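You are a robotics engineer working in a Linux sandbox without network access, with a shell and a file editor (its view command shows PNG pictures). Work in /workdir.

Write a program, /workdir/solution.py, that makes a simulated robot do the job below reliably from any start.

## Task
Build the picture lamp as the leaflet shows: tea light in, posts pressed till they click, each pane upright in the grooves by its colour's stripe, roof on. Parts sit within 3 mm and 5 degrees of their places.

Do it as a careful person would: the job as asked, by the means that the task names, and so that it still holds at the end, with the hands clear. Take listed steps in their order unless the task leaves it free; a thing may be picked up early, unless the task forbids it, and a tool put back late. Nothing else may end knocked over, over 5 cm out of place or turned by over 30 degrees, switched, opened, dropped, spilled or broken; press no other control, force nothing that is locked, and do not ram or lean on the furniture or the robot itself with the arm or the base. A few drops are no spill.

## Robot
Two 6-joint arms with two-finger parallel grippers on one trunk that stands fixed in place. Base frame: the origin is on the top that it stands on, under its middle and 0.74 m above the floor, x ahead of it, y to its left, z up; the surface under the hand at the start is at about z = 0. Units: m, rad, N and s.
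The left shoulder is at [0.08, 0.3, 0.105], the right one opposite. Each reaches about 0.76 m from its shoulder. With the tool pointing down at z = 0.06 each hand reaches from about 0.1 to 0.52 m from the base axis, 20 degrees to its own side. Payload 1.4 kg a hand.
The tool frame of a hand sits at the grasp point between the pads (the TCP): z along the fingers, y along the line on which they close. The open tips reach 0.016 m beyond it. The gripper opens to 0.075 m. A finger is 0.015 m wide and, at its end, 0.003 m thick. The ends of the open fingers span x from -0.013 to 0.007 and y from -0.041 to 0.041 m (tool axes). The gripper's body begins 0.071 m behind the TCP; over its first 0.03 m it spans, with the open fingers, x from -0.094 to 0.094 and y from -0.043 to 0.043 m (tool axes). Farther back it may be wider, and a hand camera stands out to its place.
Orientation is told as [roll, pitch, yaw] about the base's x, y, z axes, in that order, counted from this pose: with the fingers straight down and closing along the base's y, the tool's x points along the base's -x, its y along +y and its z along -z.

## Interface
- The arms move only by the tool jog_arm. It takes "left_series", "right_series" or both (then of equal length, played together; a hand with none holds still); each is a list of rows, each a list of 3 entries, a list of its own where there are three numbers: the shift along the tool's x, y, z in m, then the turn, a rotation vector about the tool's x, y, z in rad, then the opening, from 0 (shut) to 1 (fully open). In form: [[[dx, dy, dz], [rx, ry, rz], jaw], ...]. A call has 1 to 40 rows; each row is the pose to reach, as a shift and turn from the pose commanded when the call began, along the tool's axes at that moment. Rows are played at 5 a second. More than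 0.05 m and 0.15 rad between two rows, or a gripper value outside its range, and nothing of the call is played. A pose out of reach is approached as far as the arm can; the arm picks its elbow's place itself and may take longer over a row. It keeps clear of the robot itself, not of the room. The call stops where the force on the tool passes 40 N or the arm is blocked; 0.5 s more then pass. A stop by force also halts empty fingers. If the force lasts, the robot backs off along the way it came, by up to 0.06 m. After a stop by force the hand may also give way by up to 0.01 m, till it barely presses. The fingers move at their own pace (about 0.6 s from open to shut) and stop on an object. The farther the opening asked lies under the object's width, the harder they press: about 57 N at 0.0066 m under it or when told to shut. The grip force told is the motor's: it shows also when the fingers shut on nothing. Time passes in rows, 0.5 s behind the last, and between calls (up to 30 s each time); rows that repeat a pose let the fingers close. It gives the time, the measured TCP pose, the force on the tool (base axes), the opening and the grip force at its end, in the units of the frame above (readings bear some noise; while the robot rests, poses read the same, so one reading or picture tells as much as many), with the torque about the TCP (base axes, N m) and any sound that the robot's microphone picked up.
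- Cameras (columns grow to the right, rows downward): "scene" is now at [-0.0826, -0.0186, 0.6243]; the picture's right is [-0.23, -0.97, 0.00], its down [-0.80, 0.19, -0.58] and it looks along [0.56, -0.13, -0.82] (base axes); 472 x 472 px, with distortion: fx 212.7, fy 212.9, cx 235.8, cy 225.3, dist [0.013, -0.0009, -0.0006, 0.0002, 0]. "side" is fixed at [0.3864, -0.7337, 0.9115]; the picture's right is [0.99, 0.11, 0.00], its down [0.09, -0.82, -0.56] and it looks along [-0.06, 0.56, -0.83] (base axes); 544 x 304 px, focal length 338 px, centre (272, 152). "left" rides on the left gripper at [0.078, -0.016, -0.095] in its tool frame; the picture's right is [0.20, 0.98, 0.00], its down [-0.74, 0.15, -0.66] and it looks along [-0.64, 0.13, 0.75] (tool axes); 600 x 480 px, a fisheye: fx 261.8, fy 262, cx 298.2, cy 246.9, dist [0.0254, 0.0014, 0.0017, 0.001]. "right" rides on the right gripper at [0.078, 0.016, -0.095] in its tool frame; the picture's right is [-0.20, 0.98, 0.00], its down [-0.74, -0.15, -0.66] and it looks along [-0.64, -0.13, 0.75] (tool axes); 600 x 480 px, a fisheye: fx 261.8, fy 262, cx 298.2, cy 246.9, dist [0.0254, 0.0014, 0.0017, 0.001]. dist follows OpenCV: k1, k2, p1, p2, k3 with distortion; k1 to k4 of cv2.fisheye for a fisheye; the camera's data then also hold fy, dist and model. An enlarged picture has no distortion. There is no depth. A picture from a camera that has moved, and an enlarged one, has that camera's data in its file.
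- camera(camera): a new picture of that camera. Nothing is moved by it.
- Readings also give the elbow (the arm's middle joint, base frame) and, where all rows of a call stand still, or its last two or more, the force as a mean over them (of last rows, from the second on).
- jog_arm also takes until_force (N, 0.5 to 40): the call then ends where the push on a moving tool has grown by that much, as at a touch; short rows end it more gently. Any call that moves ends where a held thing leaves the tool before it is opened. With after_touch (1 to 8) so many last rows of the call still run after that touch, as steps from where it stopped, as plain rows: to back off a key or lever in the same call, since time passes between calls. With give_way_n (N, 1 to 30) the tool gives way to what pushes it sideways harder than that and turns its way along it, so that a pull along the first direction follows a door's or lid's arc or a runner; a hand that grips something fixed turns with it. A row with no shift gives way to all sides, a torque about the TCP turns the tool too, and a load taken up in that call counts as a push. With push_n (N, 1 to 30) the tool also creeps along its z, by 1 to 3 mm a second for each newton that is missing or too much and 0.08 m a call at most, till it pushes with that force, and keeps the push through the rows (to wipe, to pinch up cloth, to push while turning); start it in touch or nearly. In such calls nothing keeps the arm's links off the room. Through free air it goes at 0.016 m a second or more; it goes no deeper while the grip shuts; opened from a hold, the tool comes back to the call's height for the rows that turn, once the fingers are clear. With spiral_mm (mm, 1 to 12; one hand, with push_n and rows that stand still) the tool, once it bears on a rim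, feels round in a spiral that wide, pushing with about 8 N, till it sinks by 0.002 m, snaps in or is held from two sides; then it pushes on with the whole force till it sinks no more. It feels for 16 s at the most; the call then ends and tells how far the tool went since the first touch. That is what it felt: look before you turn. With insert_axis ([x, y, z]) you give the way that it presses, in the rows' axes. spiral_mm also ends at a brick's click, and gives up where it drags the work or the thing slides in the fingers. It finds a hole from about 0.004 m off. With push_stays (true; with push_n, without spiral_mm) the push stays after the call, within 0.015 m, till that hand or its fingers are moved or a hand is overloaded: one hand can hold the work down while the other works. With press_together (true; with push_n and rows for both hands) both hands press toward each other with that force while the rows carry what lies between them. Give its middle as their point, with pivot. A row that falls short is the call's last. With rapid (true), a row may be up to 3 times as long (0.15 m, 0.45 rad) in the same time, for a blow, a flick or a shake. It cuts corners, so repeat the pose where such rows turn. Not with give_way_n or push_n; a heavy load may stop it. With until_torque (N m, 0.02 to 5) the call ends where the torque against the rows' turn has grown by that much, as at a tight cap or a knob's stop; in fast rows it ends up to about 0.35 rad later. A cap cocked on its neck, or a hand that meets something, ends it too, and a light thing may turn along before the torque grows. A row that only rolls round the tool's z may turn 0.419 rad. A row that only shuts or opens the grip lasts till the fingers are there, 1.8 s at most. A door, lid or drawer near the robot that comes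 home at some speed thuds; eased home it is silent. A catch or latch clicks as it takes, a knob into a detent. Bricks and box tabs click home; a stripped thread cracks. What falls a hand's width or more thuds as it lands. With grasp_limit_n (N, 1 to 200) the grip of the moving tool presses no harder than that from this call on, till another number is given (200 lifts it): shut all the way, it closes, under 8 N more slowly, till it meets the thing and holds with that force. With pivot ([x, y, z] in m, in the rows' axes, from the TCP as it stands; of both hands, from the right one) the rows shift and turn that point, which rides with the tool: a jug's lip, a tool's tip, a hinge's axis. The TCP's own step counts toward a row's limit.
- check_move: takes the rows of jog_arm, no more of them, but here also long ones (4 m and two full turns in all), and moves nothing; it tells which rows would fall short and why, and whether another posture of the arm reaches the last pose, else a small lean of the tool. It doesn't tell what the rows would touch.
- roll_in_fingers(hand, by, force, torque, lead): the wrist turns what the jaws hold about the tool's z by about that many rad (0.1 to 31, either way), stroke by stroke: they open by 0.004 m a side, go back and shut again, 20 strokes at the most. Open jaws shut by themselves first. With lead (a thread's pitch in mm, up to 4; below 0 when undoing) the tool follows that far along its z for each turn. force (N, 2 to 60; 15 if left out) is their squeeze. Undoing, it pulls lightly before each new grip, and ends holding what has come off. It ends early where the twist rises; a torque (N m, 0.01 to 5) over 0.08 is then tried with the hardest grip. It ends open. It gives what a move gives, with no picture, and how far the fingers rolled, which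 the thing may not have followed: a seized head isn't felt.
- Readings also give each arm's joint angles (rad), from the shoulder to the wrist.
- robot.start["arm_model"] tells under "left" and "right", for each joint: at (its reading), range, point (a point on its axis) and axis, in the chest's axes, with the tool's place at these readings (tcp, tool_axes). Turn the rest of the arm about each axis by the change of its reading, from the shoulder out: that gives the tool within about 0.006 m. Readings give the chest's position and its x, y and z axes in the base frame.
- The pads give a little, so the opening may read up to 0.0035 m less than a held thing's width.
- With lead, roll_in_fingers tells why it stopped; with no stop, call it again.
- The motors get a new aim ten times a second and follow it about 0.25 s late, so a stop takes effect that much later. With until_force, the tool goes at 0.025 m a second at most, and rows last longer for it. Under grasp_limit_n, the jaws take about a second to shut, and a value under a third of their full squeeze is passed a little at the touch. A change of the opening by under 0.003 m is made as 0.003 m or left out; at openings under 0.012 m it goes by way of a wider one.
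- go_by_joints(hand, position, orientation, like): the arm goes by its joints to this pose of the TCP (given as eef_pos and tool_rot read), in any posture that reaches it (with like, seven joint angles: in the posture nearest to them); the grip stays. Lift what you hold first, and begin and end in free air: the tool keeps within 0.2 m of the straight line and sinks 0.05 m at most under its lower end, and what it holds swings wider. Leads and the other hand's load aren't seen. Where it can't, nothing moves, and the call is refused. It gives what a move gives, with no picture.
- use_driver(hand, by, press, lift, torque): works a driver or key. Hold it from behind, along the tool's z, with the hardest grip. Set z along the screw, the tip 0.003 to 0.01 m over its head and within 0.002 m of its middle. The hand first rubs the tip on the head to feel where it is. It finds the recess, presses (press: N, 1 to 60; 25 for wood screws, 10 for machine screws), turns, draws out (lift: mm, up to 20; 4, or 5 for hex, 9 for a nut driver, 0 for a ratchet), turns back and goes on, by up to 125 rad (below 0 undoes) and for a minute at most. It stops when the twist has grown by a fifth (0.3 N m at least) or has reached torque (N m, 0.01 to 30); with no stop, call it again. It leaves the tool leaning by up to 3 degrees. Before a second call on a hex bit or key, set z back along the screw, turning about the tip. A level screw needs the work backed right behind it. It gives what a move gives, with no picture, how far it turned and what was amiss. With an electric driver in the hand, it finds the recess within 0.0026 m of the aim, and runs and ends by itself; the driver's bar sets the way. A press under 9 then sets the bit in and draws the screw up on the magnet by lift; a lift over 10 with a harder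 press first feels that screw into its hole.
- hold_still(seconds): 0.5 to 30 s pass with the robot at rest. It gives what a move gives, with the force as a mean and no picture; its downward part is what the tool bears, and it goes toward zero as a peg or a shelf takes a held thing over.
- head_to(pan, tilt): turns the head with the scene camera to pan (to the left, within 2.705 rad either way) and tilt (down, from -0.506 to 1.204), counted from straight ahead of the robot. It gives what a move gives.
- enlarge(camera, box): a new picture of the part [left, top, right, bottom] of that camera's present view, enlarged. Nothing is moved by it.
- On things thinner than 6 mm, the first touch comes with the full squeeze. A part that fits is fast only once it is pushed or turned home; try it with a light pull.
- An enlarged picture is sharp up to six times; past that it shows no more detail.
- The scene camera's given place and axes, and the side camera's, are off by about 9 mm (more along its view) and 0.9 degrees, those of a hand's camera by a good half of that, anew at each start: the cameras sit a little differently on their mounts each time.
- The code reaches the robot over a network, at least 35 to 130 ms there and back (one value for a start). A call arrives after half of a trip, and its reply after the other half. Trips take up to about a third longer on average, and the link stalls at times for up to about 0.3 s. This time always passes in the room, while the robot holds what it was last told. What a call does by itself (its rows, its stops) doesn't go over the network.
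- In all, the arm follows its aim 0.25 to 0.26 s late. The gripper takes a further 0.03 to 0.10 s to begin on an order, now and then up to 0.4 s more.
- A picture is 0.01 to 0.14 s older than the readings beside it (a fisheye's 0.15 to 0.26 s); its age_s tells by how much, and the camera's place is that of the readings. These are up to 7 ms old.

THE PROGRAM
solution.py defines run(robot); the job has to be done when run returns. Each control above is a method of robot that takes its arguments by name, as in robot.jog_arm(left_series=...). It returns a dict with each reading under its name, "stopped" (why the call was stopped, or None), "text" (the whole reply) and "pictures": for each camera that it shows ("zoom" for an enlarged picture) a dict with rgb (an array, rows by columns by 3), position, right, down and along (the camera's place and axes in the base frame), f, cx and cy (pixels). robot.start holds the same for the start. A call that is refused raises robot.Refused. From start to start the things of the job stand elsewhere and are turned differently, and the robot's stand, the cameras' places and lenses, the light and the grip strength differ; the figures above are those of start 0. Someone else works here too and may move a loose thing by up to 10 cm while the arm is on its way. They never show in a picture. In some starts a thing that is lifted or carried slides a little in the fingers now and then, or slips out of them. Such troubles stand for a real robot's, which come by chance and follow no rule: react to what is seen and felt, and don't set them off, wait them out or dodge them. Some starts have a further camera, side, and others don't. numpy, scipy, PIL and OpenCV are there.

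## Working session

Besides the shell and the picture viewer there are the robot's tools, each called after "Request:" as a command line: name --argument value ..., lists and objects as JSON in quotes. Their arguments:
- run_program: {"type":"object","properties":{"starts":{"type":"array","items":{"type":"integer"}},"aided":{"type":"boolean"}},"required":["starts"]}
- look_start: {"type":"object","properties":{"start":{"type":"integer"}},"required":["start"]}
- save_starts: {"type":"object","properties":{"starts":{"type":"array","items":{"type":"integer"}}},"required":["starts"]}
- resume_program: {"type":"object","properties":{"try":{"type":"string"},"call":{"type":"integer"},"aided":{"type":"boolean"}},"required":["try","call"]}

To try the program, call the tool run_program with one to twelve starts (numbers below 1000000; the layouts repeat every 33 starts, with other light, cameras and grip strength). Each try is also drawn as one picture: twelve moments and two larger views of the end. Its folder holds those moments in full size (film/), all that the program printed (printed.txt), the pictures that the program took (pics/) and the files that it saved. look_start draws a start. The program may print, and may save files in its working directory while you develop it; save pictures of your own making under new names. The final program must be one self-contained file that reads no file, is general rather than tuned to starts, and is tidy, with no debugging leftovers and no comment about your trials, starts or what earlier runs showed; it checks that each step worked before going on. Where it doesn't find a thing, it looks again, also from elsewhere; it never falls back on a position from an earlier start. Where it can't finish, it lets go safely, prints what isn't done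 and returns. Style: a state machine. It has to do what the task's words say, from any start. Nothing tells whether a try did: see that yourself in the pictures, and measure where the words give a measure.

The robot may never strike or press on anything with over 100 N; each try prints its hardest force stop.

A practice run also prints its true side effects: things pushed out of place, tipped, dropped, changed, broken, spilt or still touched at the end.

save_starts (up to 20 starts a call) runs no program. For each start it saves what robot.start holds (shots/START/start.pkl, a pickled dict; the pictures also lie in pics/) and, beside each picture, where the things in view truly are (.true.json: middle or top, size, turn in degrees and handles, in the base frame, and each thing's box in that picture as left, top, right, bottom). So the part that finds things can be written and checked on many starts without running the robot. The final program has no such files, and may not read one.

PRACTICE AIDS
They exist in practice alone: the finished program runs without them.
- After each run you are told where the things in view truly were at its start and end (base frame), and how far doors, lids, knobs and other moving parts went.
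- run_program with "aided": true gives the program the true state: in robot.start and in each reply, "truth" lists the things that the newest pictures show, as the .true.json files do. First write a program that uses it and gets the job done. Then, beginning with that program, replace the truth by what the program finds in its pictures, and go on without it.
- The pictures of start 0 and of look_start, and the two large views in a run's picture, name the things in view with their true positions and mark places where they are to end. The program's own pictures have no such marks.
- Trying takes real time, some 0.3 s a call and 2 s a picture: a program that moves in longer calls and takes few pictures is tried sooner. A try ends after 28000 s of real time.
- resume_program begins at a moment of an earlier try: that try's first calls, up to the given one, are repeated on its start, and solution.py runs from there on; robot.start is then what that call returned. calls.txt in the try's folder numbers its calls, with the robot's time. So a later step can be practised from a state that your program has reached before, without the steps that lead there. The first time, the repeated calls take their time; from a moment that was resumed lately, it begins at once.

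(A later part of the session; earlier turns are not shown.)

```bash
cd /workdir && cat src/d_vision.py src/f_room.py
```

```text
# ---------------------------------------------------------------- pictures
# A "body" is a pair: a shape and its pose.

class Lens:
    """A camera's projection and its place as the readings give it."""

    def __init__(self, data):
        U, _, V = np.linalg.svd(np.array([data["right"], data["down"], data["along"]], float).T)
        self.T = pose(data["position"], U @ V)
        self.focal = np.array([data["f"], data.get("fy") or data["f"]])
        self.centre = np.array([data["cx"], data["cy"]]) - 0.5
        self.size = np.array(data["rgb"].shape[1::-1])
        self.model, self.dist = data.get("model"), data.get("dist")

    def pixels(self, points):
        """Where points, given in the camera's axes, fall in the picture."""
        k, xy = self.dist, points[..., :2]
        if self.model == "fisheye":
            radius = norm(xy) + 1e-12
            a = np.arctan2(radius, points[..., 2])
            xy = xy * (a * (1 + k[0] * a ** 2 + k[1] * a ** 4 + k[2] * a ** 6 + k[3] * a ** 8) / radius)[..., None]
        else:
            xy = xy / np.maximum(points[..., 2:], 1e-3)
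            if k is not None:
                r2 = np.minimum((xy ** 2).sum(-1, keepdims=True), 4)
                xy = xy * (1 + k[0] * r2 + k[1] * r2 ** 2)
        return xy * self.focal + self.centre

    def contains(self, uv, border=2):
        inside = ((uv >= border) & (uv <= self.size - 1 - border)).all(-1)
        return inside & (norm(uv - self.centre) < 0.48 * self.size[0]) if self.model == "fisheye" else inside


def table_colour(rgb):
    """The colour of the grey table, which fills most of a wide picture."""
    pixels = cv2.blur(rgb, (5, 5))[::4, ::4].reshape(-1, 3).astype(np.float32) + 1
    level = pixels.mean(1)
    pixels = pixels[(np.ptp(pixels, axis=1) < 0.25 * level) & (level > 0.55 * np.percentile(level, 90))]
    return np.median(pixels / pixels.mean(1, keepdims=True), 0) * np.percentile(pixels.mean(1), 60)


class Picture(Lens):
    """A picture with its colours measured against the table's."""

    def __init__(self, data, white):
        super().__init__(data)
        self.rgb = cv2.GaussianBlur(data["rgb"].astype(np.float32), (0, 0), 0.7) / white.astype(np.float32)
        self.index = colour_index(cv2.GaussianBlur(self.rgb, (0, 0), 0.7))

    def likeness(self, points, materials):
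        """How well the pixels at points (camera axes) match the materials, and which are in the picture."""
        uv = self.pixels(points)
        inside = self.contains(uv, 0)
        u, v = np.moveaxis(np.where(inside[..., None], uv + 0.5, 0).astype(np.int32), -1, 0)
        return COLOUR_TABLE[self.index[v, u], materials], inside


def hidden(points, eye, bodies, material=None):
    points = points + unit(eye - points) * 0.6 * MM
    result = np.zeros(len(points), bool)
    for shape, T in bodies:
        back = inv(T)
        result[~result] = shape.hides(apply(back, points[~result]), apply(back, eye), material)
    return result


class Edges:
    """The edge points of some bodies that can be seen from an eye."""

    def __init__(self, bodies, eye, screens=()):
        rows = []
        for number, (shape, T) in enumerate(bodies):
            e = shape.edges
            view = apply(inv(T), eye) - e[:, :3]
            first, second = (e[:, 6:9] * view).sum(1) > 0, (e[:, 9:12] * view).sum(1) > 0
            outline = (first != second) | (first & (e[:, 16] == OUTLINE))
            keep = outline | (first & second & (e[:, 16] == CREASE))
            e, R = e[keep], T[:3, :3]
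            rows.append(np.column_stack([apply(T, e[:, :3]), e[:, 3:6] @ R.T, e[:, 12:15] @ R.T, e[:, 15],
                                         outline[keep], np.full(len(e), number)]))
        rows = np.vstack(rows)
        across = unit(np.cross(rows[:, 3:6], eye - rows[:, :3]))
        across *= np.sign((across * rows[:, 6:9]).sum(1))[:, None]
        keep = ~hidden(rows[:, :3] + across * 0.1 * MM, eye, bodies)
        for side in (-1, 1):
            keep[keep] = ~hidden((rows[:, :3] + side * across * 0.8 * MM)[keep], eye, screens)
        rows, self.across = rows[keep], across[keep]
        self.points, self.along = rows[:, :3], rows[:, 3:6]
        self.material, self.outline, self.body = rows[:, 9].astype(int), rows[:, 10] > 0, rows[:, 11].astype(int)


def face_points(bodies, eye, screens=()):
    """The points on the bodies' faces that can be seen from an eye, and their materials."""
    points, materials = [], []
    for shape, T in bodies:
        f = shape.faces
        f = f[(unit(apply(inv(T), eye) - f[:, :3]) * f[:, 3:6]).sum(1) > 0.15]
        points.append(apply(T, f[:, :3]))
        materials.append(f[:, 6].astype(int))
    points, materials = np.vstack(points), np.concatenate(materials)
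    keep = ~hidden(points, eye, [*bodies, *screens])
    return points[keep], materials[keep]


class Sighting:
    """Where some edge points are found in a picture, sought within reach metres across their edges."""

    def __init__(self, picture, to_camera, edges, reach):
        uv, along, across = (picture.pixels(apply(to_camera, edges.points + step * 0.1 * MM))
                             for step in (0, edges.along, edges.across))
        self.picture, self.inside = picture, picture.contains(uv, 4)
        self.scale = np.median(norm(across - uv)[self.inside]) / (0.1 * MM) if self.inside.any() else 1.0
        self.reach = np.clip(np.ceil(reach * self.scale), 2, 32)
        along = unit(along - uv)
        self.normal = np.stack([along[:, 1], -along[:, 0]], 1)
        self.normal *= np.sign((self.normal * (across - uv)).sum(1))[:, None]
        steps = np.arange(-self.reach - 2.5, self.reach + 2.6, 0.5)
        line = (uv[:, None] + self.normal[:, None] * steps[:, None]).astype(np.float32)
        profile = sum(cv2.remap(picture.rgb, line + np.float32(along[:, None] * aside), None, cv2.INTER_LINEAR,
                                borderMode=cv2.BORDER_REPLICATE) for aside in (-1.5, 0, 1.5)) / 3
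        like = COLOUR_TABLE[colour_index(profile), edges.material[:, None]]
        contrast = norm(profile[:, 7:-3] - profile[:, 3:-7])
        strength = contrast / (0.25 + profile[:, 5:-5].mean(2))
        inner, outer, steps = like[:, :-10], like[:, 10:], steps[5:-5]
        fitting = np.where(edges.outline[:, None], (inner + 0.03) * (1.25 - outer), np.maximum(inner, outer) + 0.03)
        peak = np.zeros_like(contrast, bool)
        peak[:, 1:-1] = (contrast[:, 1:-1] >= contrast[:, :-2]) & (contrast[:, 1:-1] > contrast[:, 2:])
        score = peak * (strength > 0.04) * np.minimum(strength, 0.5) * fitting * np.exp(-0.7 * (steps / self.reach) ** 2)
        row, best = np.arange(len(uv)), np.clip(score.argmax(1), 1, len(steps) - 2)
        a, b, c = (contrast[row, best + k] for k in (-1, 0, 1))
        offset = steps[best] + np.clip(0.25 * (a - c) / np.minimum(a - 2 * b + c, -1e-9), -0.25, 0.25)
        self.uv, self.found = uv + self.normal * offset[:, None], self.inside & (score[row, best] > 0.005)
        self.blur = max(0.45, 0.1 * MM * self.scale)

    def misses(self, points):
        """How many pixels the points, given in the camera's axes, lie off the edges that were found."""
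        return ((self.picture.pixels(points) - self.uv) * self.normal).sum(1) * self.inside


COARSE, FINE = (10, 6, 4, 2.5, 1.5, 1), (4, 2.5, 1.5, 1, 0.6, 0.4)


class Fit:
    """Fits bodies that move as one to pictures taken from one place.

    spread: how far the bodies may be expected to be off, as shifts along and turns about the given axes;
    reaches: how many mm from the model each round seeks the edges.
    Results: motion (takes the bodies to where they are seen), centre and information (of a twist about
    that centre), support (the share of the outline that was found; also per body, as shares and counts).
    """

    def __init__(self, pictures, camera, bodies, spread, screens=(), reaches=FINE, axes=np.eye(3), centre=None):
        self.motion, self.information = np.eye(4), np.zeros((6, 6))
        self.support, self.count = 0.0, 0
        self.shares, self.counts = np.zeros(len(bodies)), np.zeros(len(bodies))
        if centre is None:
            centre = np.mean([apply(T, shape.box).mean(0) for shape, T in bodies], 0)
        prior = np.kron(np.eye(2), axes).T / np.asarray(spread, float)[:, None]
        x, back = np.zeros(6), inv(camera)
        self.centre = centre
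        for reach in reaches:
            start = twist(x, centre)
            edges = Edges([(shape, start @ T) for shape, T in bodies], camera[:3, 3], screens)
            if len(edges.points) < 8:
                return
            sightings = [Sighting(picture, back, edges, reach * MM) for picture in pictures]
            points = apply(inv(start), edges.points)

            def misses(x):
                seen = apply(back @ twist(x, centre), points)
                return np.concatenate([sighting.misses(seen) for sighting in sightings])

            found = np.concatenate([sighting.found for sighting in sightings])
            span, blur = np.repeat([(sighting.reach, sighting.blur) for sighting in sightings], len(points), 0).T
            J = np.stack([misses(x + step) - misses(x) for step in np.eye(6) * 1e-5], 1) / 1e-5
            for share in np.geomspace(1 / 2, 1 / 6, 5):
                miss, scale = misses(x), np.maximum(span * share, blur)
                weight = found / (1 + (miss / scale) ** 2) ** 2 / (2 * scale) ** 2
                self.information = J.T @ (J * weight[:, None])
                x = x - np.linalg.solve(self.information + prior.T @ prior,
                                        J.T @ (weight * miss) + prior.T @ prior @ x)
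        self.motion, self.centre = twist(x, centre), centre + x[:3]
        body = np.tile(edges.body, len(pictures))
        judged = np.concatenate([sighting.inside & edges.outline for sighting in sightings])
        hits = judged & found & (np.abs(misses(x)) < 2.5 * blur)
        self.counts = np.bincount(body[judged], minlength=len(bodies))
        self.shares = np.bincount(body[hits], minlength=len(bodies)) / np.maximum(self.counts, 1)
        self.count, self.support = int(judged.sum()), hits.sum() / max(judged.sum(), 1)


class Pattern:
    """What colours to expect where on and around some bodies, each material weighing about the same."""

    def __init__(self, bodies, eye, screens=(), margin=3 * MM, most=260):
        points, materials = face_points(bodies, eye, screens)
        edges = Edges(bodies, eye, screens)
        groups = []
        for material in np.unique(np.append(materials, edges.material[edges.outline])):
            on, rim = points[materials == material], edges.outline & (edges.material == material)
            within, around = (edges.points[rim] + edges.across[rim] * step for step in (-1.2 * MM, margin))
            within, around = (at[hidden(eye + (at - eye) * 3, eye, bodies, material) == covered]
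                              for at, covered in ((within, True), (around, False)))
            groups.append((np.vstack([on, within[~hidden(within + unit(eye - within) * 5 * MM, eye, bodies)]]),
                           material, 1))
            if material != LIGHT:
                groups.append((around, material, -1))
        groups = [group for group in groups if len(group[0])]
        shares = np.array([len(group[0]) for group in groups]) ** 0.5
        rows = [np.zeros((0, 5))]
        for (points, material, sign), share in zip(groups, shares / max(shares.sum(), 1)):
            points = points[np.unique(np.linspace(0, len(points) - 1, int(most * share) + 1).astype(int))]
            rows.append(np.column_stack([points, np.full((len(points), 2), [material, sign * share / len(points)])]))
        rows = np.vstack(rows)
        self.points, self.material, self.weight = rows[:, :3], rows[:, 3].astype(int), rows[:, 4]

    def scores(self, picture, camera, shifts):
        """From 0 to 1, how well the picture shows the pattern at each of the shifts."""
        back = inv(camera)
        points = (apply(back, self.points)[None] + (shifts @ back[:3, :3].T)[:, None]).astype(np.float32)
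        like, inside = picture.likeness(points, self.material)
        return np.where(inside, np.where(self.weight > 0, like, 1 - like), 0.4) @ np.abs(self.weight)


def grid(radius, step, axes=np.eye(3)):
    ticks = np.arange(-round(radius / step), round(radius / step) + 1) * step
    shifts = np.array([[x, y, 0] for x in ticks for y in ticks])
    return shifts[norm(shifts) <= radius + step / 2] @ axes.T


def sweep(picture, camera, bodies, centre, radius, step, turns=(0,), screens=()):
    """Slides and turns bodies over the table; gives the motion that fits the picture best, and its score."""
    shifts, best = grid(radius, step), (np.eye(4), -1)
    for turn in turns:
        turned = twist(np.array([0, 0, 0, 0, 0, turn]), centre)
        pattern = Pattern([(shape, turned @ T) for shape, T in bodies], camera[:3, 3], screens, max(step, 2.5 * MM))
        scores = pattern.scores(picture, camera, shifts) - 0.01 * (norm(shifts) / radius) ** 2
        if scores.max() > best[1]:
            best = shifted(turned, shifts[scores.argmax()]), scores.max()
    return best


def enlarged(robot, camera, lens, points):
    """An enlarged picture that holds the points, given in the camera's axes, as far as they are in view."""
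    uv = np.clip(lens.pixels(points), 0, lens.size - 1)
    side = np.clip(np.ptp(uv, axis=0).max(), 60, lens.size.min() - 2)
    low = np.clip((uv.min(0) + uv.max(0) - side) / 2, 0, lens.size - 1 - side)
    return robot.enlarge(camera=camera, box=[int(v) for v in (*low, *(low + side))])["pictures"]["zoom"]
# ---------------------------------------------------------------- keeping clear
# The moving arm is a set of balls, rows of x, y, z and radius. All else is a set of rounded boxes.

TRUNK = [(pose([0, 0, 0.05]), np.array([0.02, 0.02, 0.03]), 0.025),
         (pose([-0.1, 0, 0.33], ry(-0.3)), np.array([0.0, 0.0, 0.33]), 0.03),
         *((pose(SHOULDER[side] * [1, 1, 0.5]), np.array([0.01, 0.01, 0.05]), 0.03) for side in SIDES)]


@functools.cache
def hand_balls(side, opening):
    """The hand in the tool frame, with the jaws so many mm open."""
    rows = []
    for z in (15, 9, 2, -6, -16, -28, -42):
        x0, x1, inner, outer = (np.interp(z, FINGER[:, 0], column) for column in FINGER.T[1:])
        radius = (outer - inner) / 2
        for x in np.linspace(x0 + radius, x1 - radius, max(2, int((x1 - x0) / (radius + 5)))):
            rows += [(x, sign * (opening / 2 + inner + radius), z, radius) for sign in (-1, 1)]
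    rows += [(x, y, -76, 18) for x in (-76, -54, -32, -10) for y in (-32, 0, 32)]
    rows += [(-44, 0, z, 36) for z in (-100, -130)]
    aside = -18 if side == "left" else 18
    return np.array(rows + [(88, aside, -107, 21), (55, aside / 2, -115, 12), (25, 0, -120, 14)]) * MM


def load_balls(shape, T):
    """Points along the edges of a part's boxes."""
    rows = [apply(T @ middle, corners(-half, half) * shrink) for middle, half in shape.blocks
            for shrink in (1, [0, 1, 1], [1, 0, 1], [1, 1, 0])]
    points = np.unique(np.vstack(rows).round(5), axis=0)
    return np.column_stack([points, np.zeros(len(points))])


def arm_balls(side, q, hand):
    shoulder, elbow, wrist, tool = links(side, q)
    upper = shoulder + np.outer([0.55, 0.8, 1], elbow - shoulder)
    fore = elbow + np.outer([0.25, 0.5, 0.75, 1], wrist[:3, 3] - elbow)
    points = np.vstack([apply(tool, hand[:, :3]), upper, fore, apply(wrist, [[0, 0, WRIST], [-0.045, 0, WRIST]])])
    return np.column_stack([points, np.append(hand[:, 3], [0.04, 0.04, 0.055, 0.04, 0.04, 0.04, 0.045, 0.04, 0.04])])


class Room:
    """The table, the robot's trunk, some bodies and some balls."""

    def __init__(self, bodies, balls=()):
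        boxes = [(T @ middle, half, 0.0) for shape, T in bodies for middle, half in shape.blocks]
        boxes += TRUNK + [(pose(ball[:3]), np.zeros(3), ball[3]) for ball in balls]
        self.middle, self.axes = (np.array([T[:3, part] for T, _, _ in boxes]) for part in (3, slice(3)))
        self.half, self.radius = (np.array([box[k] for box in boxes]) for k in (1, 2))

    def clearance(self, balls):
        beyond = np.abs((balls[None, :, :3] - self.middle[:, None]) @ self.axes) - self.half[:, None]
        distance = norm(np.maximum(beyond, 0)) + np.minimum(beyond.max(2), 0) - self.radius[:, None]
        return (np.minimum(distance.min(0), balls[:, 2]) - balls[:, 3]).min()


def find_way(side, start, goal, room, hand, margin=0.035):
    """Joint angles that lead from start to goal with room to spare, or None.

    Close to either end, no more room is asked for than there is at that end.
    """
    def spare(q):
        return room.clearance(arm_balls(side, q, hand))

    def free(q):
        return spare(q) > min(margin, *(there + 0.04 * norm(q - end) for end, there in ends))

    def joined(a, b):
        return all(free(a + (b - a) * t) for t in np.linspace(0, 1, int(norm(b - a) / 0.04) + 2)[:0:-1])

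    def climb(tree, index):
        return [] if index is None else climb(tree, tree[index][1]) + [tree[index][0]]

    ends = [(q, spare(q) - 0.002) for q in (start, goal)]
    if joined(start, goal):
        return [start, goal]
    rng, trees, way = np.random.default_rng(0), [[(start, None)], [(goal, None)]], None
    for attempt in range(1500):
        grown, other = trees[attempt % 2], trees[1 - attempt % 2]
        aim = start + (goal - start) * rng.random() + rng.normal(size=6) * (0.25 + attempt / 500)
        aim = np.clip(aim, JOINT_LOW + 0.1, JOINT_HIGH - 0.1)
        parent = int(np.argmin([norm(q - aim) for q, _ in grown]))
        q = grown[parent][0] + unit(aim - grown[parent][0]) * min(0.4, norm(aim - grown[parent][0]))
        if joined(grown[parent][0], q):
            grown.append((q, parent))
            meet = int(np.argmin([norm(node - q) for node, _ in other]))
            if joined(q, other[meet][0]):
                way = (climb(grown, len(grown) - 1) + climb(other, meet)[::-1])[::-1 if attempt % 2 else 1]
                break
    if way is None:
        return None
    for _ in range(12):
        way = way[:1] + [q for a, b in itertools.pairwise(way) for q in ([(a + b) / 2, b] if norm(b - a) > 0.5 else [b])]
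        first, last = sorted(rng.choice(len(way), 2, replace=False))
        if joined(way[first], way[last]):
            way = way[:first + 1] + way[last:]
    return way
```

```bash
cd /workdir && cat src/g_arm.py src/h_world.py src/i_plans.py
```

```text
# ---------------------------------------------------------------- the arms

STROKE = 0.075


class Setback(Exception):
    """A step did not work out."""


class Arm:
    """One arm. Poses here are true ones; errors holds how far the readings are off.

    errors: six joint offsets, then a shift and a turn of the tool that hold only near its present posture.
    """

    def __init__(self, robot, side):
        self.robot, self.side = robot, side
        self.note(robot.start)
        wide = robot.start["pictures"].get(side) or robot.camera(camera=side)["pictures"][side]
        self.lens, self.white = Lens(wide), table_colour(wide["rgb"])
        self.mount = self.given_mount = inv(self.reading) @ self.lens.T
        self.errors, self.jaw, self.load, self.command = np.zeros(12), STROKE, None, self.reading

    def note(self, reply):
        turn = Rotation.from_euler("xyz", reply[f"{self.side}_tool_rot"]).as_matrix()
        self.reading = pose(reply[f"{self.side}_eef_pos"], turn @ DOWN)
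        self.opening, self.force = reply[f"{self.side}_opening"], np.array(reply[f"{self.side}_force"])
        return reply

    def true_pose(self, reading, errors):
        T = forward(self.side, joints(self.side, reading) + errors[:6])
        return twist(errors[6:], T[:3, 3]) @ T

    @property
    def tool(self):
        return self.true_pose(self.reading, self.errors)

    @property
    def aim(self):
        return self.true_pose(self.command, self.errors)

    @property
    def held(self):
        """The load as a body."""
        return self.load[0], self.tool @ self.load[1]

    @property
    def camera(self):
        return self.tool @ self.mount

    @property
    def posture(self):
        return joints(self.side, self.tool)

    def reading_at(self, T):
        T = pose(T[:3, 3] - self.errors[6:9], rot(-self.errors[9:]) @ T[:3, :3])
        q = joints(self.side, T) - self.errors[:6]
        return forward(self.side, np.clip(q, JOINT_LOW + 0.005, JOINT_HIGH - 0.005))

    def hand_bodies(self):
        fingers = [(shape, pose([0, sign * self.opening / 2, 0])) for sign, shape in FINGERS.items()]
        return [(shape, self.tool @ T) for shape, T in fingers + [(PALM, np.eye(4))]]

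    def balls(self):
        hand = hand_balls(self.side, round(max(self.jaw, self.opening) / MM))
        return hand if self.load is None else np.vstack([hand, load_balls(*self.load)])

    def play(self, poses, touching=False, **options):
        """Moves through the poses, one to a row, and gives the last reply.

        Rows count from where the hand is read, or, if it touches something, from where it was last sent.
        """
        if not touching:
            self.command = self.reading
        for first in range(0, len(poses), 40):
            aims = [self.reading_at(T) for T in poses[first:first + 40]]
            rows = [[D[:3, 3].tolist(), rotvec(D[:3, :3]).tolist(), float(self.jaw / STROKE)]
                    for D in (inv(self.command) @ aim for aim in aims)]
            reply = self.note(self.robot.jog_arm(**{f"{self.side}_series": rows}, **options))
            if reply["stopped"] or any("out of reach" in key for key in reply):
                self.command = self.reading
                break
            self.command = aims[-1]
        return reply

    def follow(self, poses, speed=0.04, rest=2, **options):
        """Moves along closely spaced poses, by so many metres a row at most, starting and ending gently."""
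        steps = [gap(A, B) for A, B in itertools.pairwise(poses)]
        way = np.cumsum([0] + [max(norm(step[:3]), norm(step[3:]) * 0.3, 1e-9) for step in steps])
        marks, stride = [0.0], 0.0
        while marks[-1] < way[-1]:
            stride = min(speed, stride + 0.012, max(0.55 * (way[-1] - marks[-1]), 0.004))
            marks.append(min(marks[-1] + stride, way[-1]))
        rows = []
        for at in np.interp(marks[1:], way, np.arange(len(way))):
            k = min(int(at), len(steps) - 1)
            rows.append(twist(steps[k] * (at - k), poses[k][:3, 3]) @ poses[k])
        return self.play(rows + rows[-1:] * rest, **options)

    def go(self, *poses, **options):
        """Moves in straight lines through free air."""
        self.check(self.follow([self.tool, *poses], **options), poses[-1])

    def travel(self, goal, room):
        """Moves to some joint angles by a way that keeps clear of the room."""
        way = find_way(self.side, self.posture, goal, room, self.balls())
        if way is None:
            raise Setback(f"there is no free way for the {self.side} arm")
        angles = [a + (b - a) * t for a, b in itertools.pairwise(way)
                  for t in np.linspace(0, 1, int(norm(b - a) / 0.05) + 2)[1:]]
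        self.go(*(forward(self.side, q) for q in angles))

    def check(self, reply, goal):
        if reply["stopped"] or norm(self.tool[:3, 3] - goal[:3, 3]) > 0.015:
            raise Setback(f"the {self.side} arm fell short: {reply['stopped'] or 'out of reach'}")

    def set_jaw(self, opening, **options):
        self.jaw = opening
        return self.play([self.aim], touching=True, **options)

    def picture(self, points=None):
        """A wide picture, or one enlarged round some points."""
        if points is None:
            data = self.robot.camera(camera=self.side)["pictures"][self.side]
        else:
            data = enlarged(self.robot, self.side, self.lens, apply(inv(self.camera), points))
        picture = Picture(data, self.white)
        self.reading = picture.T @ inv(self.given_mount)
        return picture

    def calibrate(self):
        """Finds the camera's true place on the hand from the sight of the open fingers."""
        spot = corners([-0.025, -0.052, -0.03], [0.015, 0.052, 0.024])
        picture = self.picture(apply(self.tool, spot))
        fingers = [(shape, pose([0, sign * self.opening / 2, 0])) for sign, shape in FINGERS.items()]
        camera = self.given_mount
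        shifts = np.vstack([grid(0.012, 0.001, camera[:3, :3]) + camera[:3, 2] * depth
                            for depth in np.arange(-12, 13, 3) * MM])
        guess = pose(shifts[Pattern(fingers, camera[:3, 3], margin=1.2 * MM).scores(picture, camera, shifts).argmax()])
        fit = Fit([picture], camera, [(shape, guess @ T) for shape, T in fingers], [0.005] * 3 + [0.002] * 3,
                  centre=camera[:3, 3])
        if fit.support > 0.6:
            self.mount = inv(fit.motion @ guess) @ camera
        return fit.support > 0.6
# ---------------------------------------------------------------- what is known

class Group:
    """A thing that stands on the table, with the parts that it holds, each as shape and pose in its frame."""

    def __init__(self, name, shape, T=None, parts=()):
        self.name, self.shape, self.T, self.parts = name, shape, T, dict(parts)

    def bodies(self, without=None):
        return [(self.shape, self.T)] + [(shape, self.T @ T) for name, (shape, T) in self.parts.items()
                                         if name != without]


class Belief:
    """A Kalman filter over the errors of both arms and the places of the groups."""

    OFFSETS = np.full(6, 0.03)
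    SLOP = np.array([0.002] * 3 + [0.008] * 3)

    def __init__(self, arms, groups):
        self.index = {arm: slice(12 * k, 12 * k + 12) for k, arm in enumerate(arms)}
        self.index.update({group: slice(24 + 3 * k, 27 + 3 * k) for k, group in enumerate(groups)})
        self.P = np.diag(np.concatenate([self.OFFSETS, self.SLOP] * 2 + [[0.012, 0.012, 0.04]] * len(groups)) ** 2)
        self.last = {arm: arm.posture for arm in arms}

    def doubt(self, group, shift, turn):
        """Notes that a group may have moved."""
        part = self.index[group]
        self.P[part, part] += np.diag([shift, shift, turn]) ** 2

    def age(self, arm):
        """The farther an arm has moved since its last look, the less its local error still holds."""
        keep = np.exp(-norm(arm.posture - self.last[arm]) / 1.5 - 0.01)
        part = slice(self.index[arm].start + 6, self.index[arm].stop)
        self.P[part] *= keep
        self.P[:, part] *= keep
        self.P[part, part] += np.diag(self.SLOP ** 2) * (1 - keep ** 2)
        arm.errors[6:] *= keep
        self.last[arm] = arm.posture

    def update(self, arm, group, seen, centre, information):
        """Takes in that the arm's camera has seen the group at a pose, with that information about the centre."""
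        relative, anchor = inv(arm.tool) @ seen, apply(inv(seen), centre)

        def miss(x):
            placed = twist(np.array([*x[12:14], 0, 0, 0, x[14]]), group.T[:3, 3]) @ group.T
            return gap(placed @ pose(anchor),
                       arm.true_pose(arm.reading, arm.errors + x[:12]) @ relative @ pose(anchor))

        noise = np.linalg.inv(information + np.eye(6)) + np.diag([1e-4] * 3 + [1e-3] * 3) ** 2
        used = np.r_[self.index[arm], self.index[group]]
        x, H = np.zeros(len(self.P)), np.zeros((6, len(self.P)))
        for _ in range(3):
            now = miss(x[used])
            H[:, used] = np.stack([miss(x[used] + step) - now for step in np.eye(15) * 1e-6], 1) / 1e-6
            S, surprise = H @ self.P @ H.T + noise, H @ x - now
            gain = self.P @ H.T @ np.linalg.inv(S)
            x = gain @ surprise
        self.P = self.P - gain @ S @ gain.T
        for thing, part in self.index.items():
            if isinstance(thing, Arm):
                thing.errors = thing.errors + x[part]
            elif thing.T is not None:
                thing.T = twist(np.array([*x[part][:2], 0, 0, 0, x[part][2]]), thing.T[:3, 3]) @ thing.T
        return surprise @ np.linalg.solve(S, surprise)
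# ---------------------------------------------------------------- choosing arm and grasp

def grip(tilt, height, along=0.0, yaw=0.0):
    """The tool's pose in a part's frame: from above, tilted by some degrees with the camera on the lower side."""
    return pose(R=rz(np.radians(yaw))) @ pose(np.array([along, 0, height]) * MM, ry(-np.radians(tilt)) @ DOWN)


def backed(T, distance):
    """The tool drawn back from a grasp, halfway between its own axis and straight up."""
    return shifted(T, unit(UP - T[:3, 2]) * distance)


class Kind:
    """How a kind of part is handled.

    grips: tool poses in its frame, each with a cost; turns: into how many places it can be turned alike;
    width and opening: the jaws on it and round it; lift: how far it rises to come free;
    entry: how far above its seat it meets the lamp.
    """

    def __init__(self, grips, turns, width, opening, lift, entry):
        self.grips, self.turns = grips, [pose(R=rz(2 * np.pi * k / turns)) for k in range(turns)]
        self.width, self.opening, self.lift, self.entry = width, opening, lift * MM, entry * MM


LIGHT_KIND = Kind([(grip(tilt, 24.5 - tilt / 30, -2 - tilt / 4), abs(tilt - 10) / 40) for tilt in (0, 10, 20, 30)],
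                  18, 38, 60, 30, RING_TOP - DECK)
POST_KIND = Kind([(grip(tilt, 94), abs(tilt - 30) / 40) for tilt in (10, 20, 30, 40, 50, 60)],
                 4, 16, 36, 40, PEG)
PANE_KIND = Kind([(grip(tilt, height, along), abs(tilt - 30) / 50 + abs(height - 80) / 80)
                  for tilt, height, along in [(10, 80, -10), (20, 80, 0), (30, 80, 0), (40, 80, 0), (50, 88, 0),
                                              (58, 91, 0), (20, 64, 0), (30, 64, 0), (40, 64, 0), (20, 50, 0)]],
                 2, 3, 22, 30, POST_LENGTH - PEG)
ROOF_KIND = Kind([(grip(tilt, 54, -2, yaw), abs(tilt - 30) / 40) for tilt in (10, 20, 30, 40, 50)
                  for yaw in (0, 22, 45, 67)], 4, 21, 44, 30, ROOF_SEAT)


def stance_cost(side, poses, room, hand):
    """How awkward some tool poses are: zero with the joints and the hand well clear, infinite if impossible."""
    angles = [joints(side, T) for T in poses]
    spare = min(slack(q) for q in angles)
    if spare < 0.02:
        return np.inf
    clear = min(room.clearance(arm_balls(side, q, hand)) for q in angles)
    if clear < 1 * MM:
        return np.inf
    return 2 * max(0, 1 - spare / 0.2) ** 2 + 2 * max(0, 1 - clear / 0.008) ** 2


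def pick_options(kind, side, T, room):
    """For each grip: the cost of taking a part at pose T with it, and the tool's pose."""
    hand, options = hand_balls(side, kind.opening), []
    for G, _ in kind.grips:
        tools = [T @ turn @ G for turn in kind.turns]
        costs = [stance_cost(side, [tool, shifted(tool, UP * kind.lift / 2), eased(side, backed(tool, 0.06), 0.2)],
                             room, hand) for tool in tools]
        options.append((min(costs), tools[int(np.argmin(costs))]))
    return options


def place_option(kind, side, G, seat, room):
    """The cost of bringing a part that is held with grip G to its seat, and the seat turned to suit."""
    hand, seats = hand_balls(side, kind.opening), [seat @ turn for turn in kind.turns]
    costs = [stance_cost(side, [shifted(T @ G, UP * (kind.entry + 0.012)), T @ G, backed(T @ G, 0.04)], room, hand)
             for T in seats]
    return min(costs), seats[int(np.argmin(costs))]
```

```bash
cd /workdir && cat dev/proto.py dev/exp1.py dev/hook.py dev/build.py dev/truth.py
```

```text
PARK = np.array([0, -0.6, 1.6, 0.6, 0, 0])
exec(open('/workdir/dev/truth.py').read())
class Job:
    def __init__(self, robot):
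        self.robot = robot
        self.arms = [Arm(robot, side) for side in SIDES]
        st=int(_os.getcwd().split('start')[-1].split('_')[0])
        g,self.others = truth_groups(saved_truth(st%33))
        self.others.append((LEAFLET,g['leaflet'])) if 'leaflet' in g else 0
        self.stripes=[BLUE,GREEN,YELLOW,RED]
        self.lamp=Group('lamp',base_shape(self.stripes),g['lamp'])
        self.light=Group('light',TEA_LIGHT,g['light']); self.roof=Group('roof',ROOF,g['roof'])
        self.posts=Group('posts',POST_HOLDER,g['posts'],{k:(POST,pose([x*MM,0,SLOT_FLOOR*MM])) for k,x in enumerate(POST_SLOTS)})
        self.panes=Group('panes',PANE_HOLDER,g['panes'],{c:(PANES[c],pose([0,y*MM,SLOT_FLOOR*MM])) for c,y in zip([BLUE,YELLOW,RED,GREEN],PANE_SLOTS)})
        self.groups=[self.lamp,self.light,self.roof,self.posts,self.panes]
        self.belief=Belief(self.arms,self.groups); self.active=None
    def bodies(self,but=None): return [b for g in self.groups if g is not but and g.T is not None for b in g.bodies()]
    def room(self,arm,extra=()):
        other=self.arms[1-self.arms.index(arm)]
        hand=hand_balls(other.side,75)[-17:]
        return Room(self.bodies()+self.others+list(extra),arm_balls(other.side,PARK,hand))
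    def use(self,arm):
        if self.active not in (None,arm): self.active.travel(PARK,self.room(self.active))
        self.active=arm
    def screens(self,arm,group):
        load=[(arm.load[0],arm.tool@arm.load[1])] if arm.load else []
        return arm.hand_bodies()+load+self.bodies(group)
    def locate(self,arm,group):
        self.belief.age(arm)
        picture=arm.picture(); scr=self.screens(arm,group)
        M,score=sweep(picture,arm.camera,group.bodies(),group.T[:3,3],0.04,0.003,np.radians([-8,-4,0,4,8]) if group is not self.light else (0,),scr)
        fit=Fit([picture],arm.camera,[(s,M@T) for s,T in group.bodies()],[.012]*3+[.05]*3,scr,COARSE)
        if fit.support<0.3: raise Setback('not found')
        self.belief.update(arm,group,fit.motion@M@group.T,fit.centre,fit.information/4)
        return [picture]
    def measure(self,arm,group,*spots):
        self.belief.age(arm)
        pictures=[arm.picture()]+[arm.picture(spot) for spot in spots]
        fit=Fit(pictures,arm.camera,group.bodies(),[.004]*3+[.025]*3,self.screens(arm,group))
        if fit.support<0.3: raise Setback('not measured')
        self.belief.update(arm,group,fit.motion@group.T,fit.centre,fit.information)
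        return pictures
    def choose(self,kind,sources,seat,shape):
        best=(np.inf,)
        for arm in self.arms:
            room=self.room(arm); room2=self.room(arm,[(shape,seat)])
            picks={name:pick_options(kind,arm.side,T,room) for name,T in sources.items()}
            for k,(G,cost) in enumerate(kind.grips):
                name=min(picks,key=lambda n:picks[n][k][0])
                if not np.isfinite(picks[name][k][0]): continue
                c,S=place_option(kind,arm.side,G,seat,room2)
                c+=cost+picks[name][k][0]+0.3*(arm is not self.active)
                if c<best[0]: best=(c,arm,name,G,picks[name][k][1],S)
        trace('plan',best[0],*( [best[1].side,best[2],np.degrees(lean_of(best[3]@pose(R=DOWN)))] if len(best)>1 else []))
        if len(best)==1: raise Setback('no plan')
        return best[1:]
    def fetch(self,kind,group,names,seat,shape):
        src={n:(group.T if n is None else group.T@group.parts[n][1]) for n in names}
        arm,name,G,tool,seat=self.choose(kind,src,seat,shape)
        local=np.eye(4) if name is None else group.parts[name][1]
        turn=inv(src[name])@tool@inv(G); seat=inv(self.lamp.T)@seat
        self.use(arm); arm.jaw=kind.opening*MM
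        goal=lambda: group.T@local@turn@G
        arm.travel(joints(arm.side,eased(arm.side,backed(goal(),0.09))),self.room(arm))
        self.locate(arm,group)
        arm.go(eased(arm.side,backed(goal(),0.04)),rest=2)
        pictures=self.measure(arm,group,apply(group.T@local,shape.box*1.1))
        if name is not None:
            fit=Fit(pictures,arm.camera,[(shape,group.T@local)],[.001,.001,.0005,.03,.03,.03],arm.hand_bodies()+group.bodies(name),centre=(group.T@local)[:3,3])
            local=inv(group.T)@fit.motion@group.T@local
        arm.go(backed(goal(),0.02),goal(),speed=0.012)
        if norm(gap(goal(),arm.tool)[:3])>0.001: trace('redo',_six(gap(goal(),arm.tool))); arm.go(goal(),rest=1)
        trace('at grasp',_six(gap(goal(),arm.tool)))
        arm.set_jaw(0,grasp_limit_n=5 if kind is LIGHT_KIND else 200)
        trace('gripped',arm.opening,arm.force,_six(gap(goal(),arm.tool)))
        arm.load=(shape,inv(arm.tool)@group.T@local@turn)
        if name is None: group.T=None
        else: del group.parts[name]
        T=arm.tool
        arm.go(shifted(T,UP*0.02),eased(arm.side,shifted(T,UP*kind.lift)),speed=0.015)
        trace('lifted',arm.opening,arm.force)
        return arm,seat
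    def in_hand(self,arm,pictures,spread=(.002,.001,.002,.015,.04,.015)):
        fit=Fit(pictures,arm.camera,[arm.held],spread,arm.hand_bodies()+self.lamp.bodies(),FINE,arm.tool[:3,:3],arm.tool[:3,3])
        arm.load=(arm.load[0],inv(arm.tool)@fit.motion@arm.held[1])
    def watch(self,arm,seat,spot,tag):
        self.in_hand(arm,self.measure(arm,self.lamp,apply(arm.held[1],spot)))
        g=gap(seat,inv(self.lamp.T)@arm.held[1]); R=seat[:3,:3].T
        trace(tag,_six(np.append(R@g[:3],R@g[3:])),'F',arm.force,'lag',_six(gap(arm.reading,arm.command)))
    def put(self,arm,kind,seat,u,half,tilt,inset,dip,deep,spot):
        u=unit(np.array(u,float))
        def at(h,s=0,a=0):
            P=pose(u*(half+s)*MM+UP*h*MM,rot(np.cross(UP,u)*a))@pose(-u*half*MM)
            return self.lamp.T@seat@P@inv(arm.load[1])
        top=kind.entry/MM
        arm.travel(joints(arm.side,eased(arm.side,at(top+45,-inset,tilt))),self.room(arm))
        self.in_hand(arm,self.locate(arm,self.lamp))
        for h in (10,5,2):
            arm.go(at(top+h,-inset,tilt),speed=0.015,rest=2)
            self.watch(arm,seat,spot,'hover %d'%h)
            trace('   err',_six(gap(at(top+h,-inset,tilt)@arm.load[1],arm.held[1])))
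        path=[at(top,-inset,tilt),at(top-dip,-inset,tilt),at(top-dip,-inset,tilt)]
        arm.play(path); self.watch(arm,seat,spot,'dipped')
        arm.play([at(top-dip-k*.4,-inset+(inset+1.8)*k/5,tilt) for k in range(1,6)]+[at(top-dip-2,1.8,tilt)],touching=True); self.watch(arm,seat,spot,'slid')
        arm.play([at(top-dip-2-(deep-dip-2)*k/6,1.8*(1-k/6),tilt*(1-k/6)) for k in range(1,7)],touching=True); self.watch(arm,seat,spot,'straight')
        return at
    def let_go(self,arm,kind,name,seat):
        shape=arm.load[0]
        arm.load=None; arm.set_jaw(kind.opening*MM,grasp_limit_n=200)
        arm.go(eased(arm.side,backed(arm.tool,0.03)),eased(arm.side,backed(arm.tool,0.06)),speed=0.02,rest=2)
        pictures=self.measure(arm,self.lamp,apply(self.lamp.T@seat,shape.box*1.1))
        self.lamp.parts[name]=(shape,seat)
        fit=Fit(pictures,arm.camera,[(shape,self.lamp.T@seat)],[.003]*3+[.04]*3,arm.hand_bodies()+self.lamp.bodies(name),COARSE+(.6,))
        trace('truth',[(t['name'],t['centre'],t['yaw'],t['tilt'],t['foot_top_z']) for t in _S['truth'] or [] if norm(np.array(t['centre'][:2])-self.lamp.T[:2,3])<0.1])
    def begin(self):
        for arm in self.arms:
            trace('calibrated',arm.calibrate(),_six(gap(arm.given_mount,arm.mount)))
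            q=arm.posture
            way=[q,np.array([q[0],-0.25,1.75,1.45,0,0]),np.array([q[0]*.5,-0.6,1.75,1.1,0,0]),PARK]
            arm.go(*(forward(arm.side,a+(b-a)*t) for a,b in itertools.pairwise(way) for t in np.linspace(0,1,11)[1:]),rest=0)
def run(robot):
    job=Job(robot); job.begin()
    arm,seat=job.fetch(LIGHT_KIND,job.light,[None],job.lamp.T@pose([0,0,DECK*MM]),TEA_LIGHT)
    u=arm.load[1][:3,:3].T@[1,0,0]*[1,1,0]
    at=job.put(arm,LIGHT_KIND,seat,u,19,0.07,1.5,1.5,6,corners([-.028,-.028,-.005],[.028,.028,.03]))
    job.let_go(arm,LIGHT_KIND,'light',seat)
    holes=[pose(R@np.array([SOCKET,SOCKET,DECK-PEG])*MM) for R in QUARTERS]
    for k in sorted(range(4),key=lambda k:-norm((job.lamp.T@holes[k])[:3,3]-SHOULDER['left']))[:2]:
        arm,seat=job.fetch(POST_KIND,job.posts,list(job.posts.parts),job.lamp.T@holes[k],POST)
        u=arm.load[1][:3,:3].T@[1,0,0]; u=np.array([np.sign(u[0])*(abs(u[0])>.3),np.sign(u[1])*(abs(u[1])>.3),0]); u=u+np.cross(UP,u)
        spot=corners([-.018,-.018,-.01],[.018,.018,.03])
        at=job.put(arm,POST_KIND,seat,u,7.07,0.12,2.2,1.8,6,spot)
        for h in (2,0,-2,-4,-7,-10,-14,-18,-23):
            r=arm.play([at(h)]*3,touching=True); job.watch(arm,seat,spot,'press %d'%h)
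            if r['stopped'] or 'click' in r['text'] or arm.force[2]>32: trace(r['text'][-300:]); break
        arm.play([at(0)]*3,touching=True); job.watch(arm,seat,spot,'eased')
        job.let_go(arm,POST_KIND,k,seat)
# ---- development only: traces
import os as _os, pickle as _pickle, time as _time
np.set_printoptions(precision=1,suppress=True,linewidth=200)
_os.makedirs('fits',exist_ok=True)
_log=open('trace.txt','w',buffering=1); _S=dict(n=0,pic=0,time=0,call=0,truth=None,tag='')
def trace(*a): print('%6.1f c%03d'%(_S['time'],_S['call']),*a,file=_log)
def _six(g): return '[%5.1f %5.1f %5.1f | %4.1f %4.1f %4.1f]'%(*(g[:3]*1000),*np.degrees(g[3:]))
class _Robot:
    def __init__(s,r): s._r=r; s.start=r.start; s.Refused=r.Refused; _S['truth']=r.start.get('truth')
    def __getattr__(s,name):
        f=getattr(s._r,name)
        def g(**k):
            r=f(**k); _S['call']+=1; _S['time']=r.get('time_s',_S['time'])
            if r.get('truth'): _S['truth']=r['truth']
            if name=='jog_arm':
                side=[a for a in SIDES if a+'_series' in k][0]
                o={a:b for a,b in k.items() if 'series' not in a}
                ex={a:b for a,b in r.items() if not a.startswith(('left_','right_','chest','head','time_s','pictures','text','truth')) and b is not None}
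                ex={a:str(b)[:60] for a,b in ex.items() if not a.startswith('stopped in') and 'joints allow' not in a}
                if o or ex: trace('   jog',side,len(k[side+'_series']),o,'F',r[side+'_force'],'open',r[side+'_opening'],ex)
            return r
        return g
_Picture=Picture; _os.makedirs('raw',exist_ok=True)
class Picture(_Picture):
    def __init__(s,data,white):
        super().__init__(data,white); _S['pic']+=1; s.number=_S['pic']
        _pickle.dump(({**data,'rgb':cv2.imencode('.jpg',data['rgb'][:,:,::-1],[cv2.IMWRITE_JPEG_QUALITY,97,cv2.IMWRITE_JPEG_SAMPLING_FACTOR,cv2.IMWRITE_JPEG_SAMPLING_FACTOR_444])[1]},white),open('raw/%03d.pkl'%s.number,'wb'))
_Fit=Fit
class Fit(_Fit):
    def __init__(s,pictures,camera,bodies,spread,screens=(),*a,**k):
        super().__init__(pictures,camera,bodies,spread,screens,*a,**k)
        _S['n']+=1; p=pictures[0]
        trace('   fit',_S['n'],'sup %.2f/%d'%(s.support,s.count),_six(gap(pose(apply(inv(s.motion),s.centre)),s.motion@pose(apply(inv(s.motion),s.centre)))),'sd',np.sqrt(np.diag(np.linalg.inv(s.information+np.eye(6))))[:3]*1000,np.round(s.shares,2).tolist() if len(bodies)>1 else '')
        ims=[]
        for p in pictures:
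            im=(np.clip(p.rgb/1.3,0,1)**0.6*255).astype('u1')[:,:,::-1].copy()
            e=Edges([(sh,s.motion@T) for sh,T in bodies],camera[:3,3],screens)
            for q,o in zip(np.clip(p.pixels(apply(inv(camera),e.points)),-1e4,1e4),e.outline): cv2.circle(im,(int(q[0]*16),int(q[1]*16)),9 if p.model is None else 3,(255,0,255) if o else (255,255,0),-1,cv2.LINE_AA,4)
            cv2.putText(im,'%d c%d %.2f'%(_S['n'],_S['call'],s.support),(4,14),0,0.5,(0,0,255),1)
            ims.append(np.pad(im,((0,600-len(im)),(0,0),(0,0))))
        cv2.imwrite('fits/%03d.jpg'%_S['n'],np.hstack(ims),[cv2.IMWRITE_JPEG_QUALITY,85])
        names={id(v):n for n,v in globals().items() if isinstance(v,Shape)}
        names.update({id(v):f'PANES[{c}]' for c,v in PANES.items()}); names.update({id(v):f'FINGERS[{c}]' for c,v in FINGERS.items()})
        nm=lambda bs:[(names.get(id(sh),'BASE'),T) for sh,T in bs]
        _pickle.dump(dict(call=_S['call'],camera=camera,bodies=nm(bodies),screens=nm(screens),spread=spread,a=a,k=k,motion=s.motion,pics=[p.number for p in pictures],truth=_S['truth']),open('fits/%03d.pkl'%_S['n'],'wb'))
_upd=Belief.update
def _update(s,arm,group,*a):
    seen=inv(arm.tool)@a[0]; q=joints(arm.side,arm.reading)
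    m=_upd(s,arm,group,*a); trace('   kf',arm.side,group.name,'chi %.1f'%m,'off',np.degrees(arm.errors[:6]),'slop',_six(arm.errors[6:]),'at',group.T[:2,3]*1000,'%.1f'%np.degrees(heading(group.T)))
    _pickle.dump((arm.side,group.name,q,seen,a[1:],arm.load is not None),_looks); _looks.flush()
    return m
_looks=open('looks.pkl','wb')
Belief.update=_update
_run=run
def run(robot):
    t=_time.process_time()
    try: _run(_Robot(robot))
    finally: trace('cpu',_time.process_time()-t)
import glob,sys
src='\n\n'.join(open(f).read().rstrip()+'\n' for f in sorted(glob.glob('/workdir/src/*.py')))
open('/workdir/dev/lamp.py','w').write(src)
if len(sys.argv)>1:
    extra='' if sys.argv[1]=='final' else ''.join('\n\n'+open(f).read() for f in sys.argv[1:])
    open('/workdir/solution.py','w').write(src+extra)
def truth_groups(things):
    d={}
    for x in things: d.setdefault(x['name'],[]).append(x)
    TT=lambda x: pose([*x['centre'][:2],0],rz(np.radians(x['yaw'])))
    out={k:TT(d[n][0]) for k,n in dict(lamp='picture lamp base',light='electric tea light',posts='post holder',panes='pane holder',roof='picture lamp roof',leaflet='picture lamp leaflet').items() if n in d}
    others=[(block_shape(x['size'][0]*500,x['size'][1]*500,x['size'][2]*1000),TT(x)) for n,xs in d.items() for x in xs if n=='mug' or 'snake' in n]
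    return out,others
def saved_truth(s):
    import glob,json
    seen={}
    for f in glob.glob(f'/workdir/shots/{s}/pics/*.true.json'):
        for x in json.load(open(f))['things']: seen[(x['name'],tuple(x['centre']))]=x
    return list(seen.values())
```

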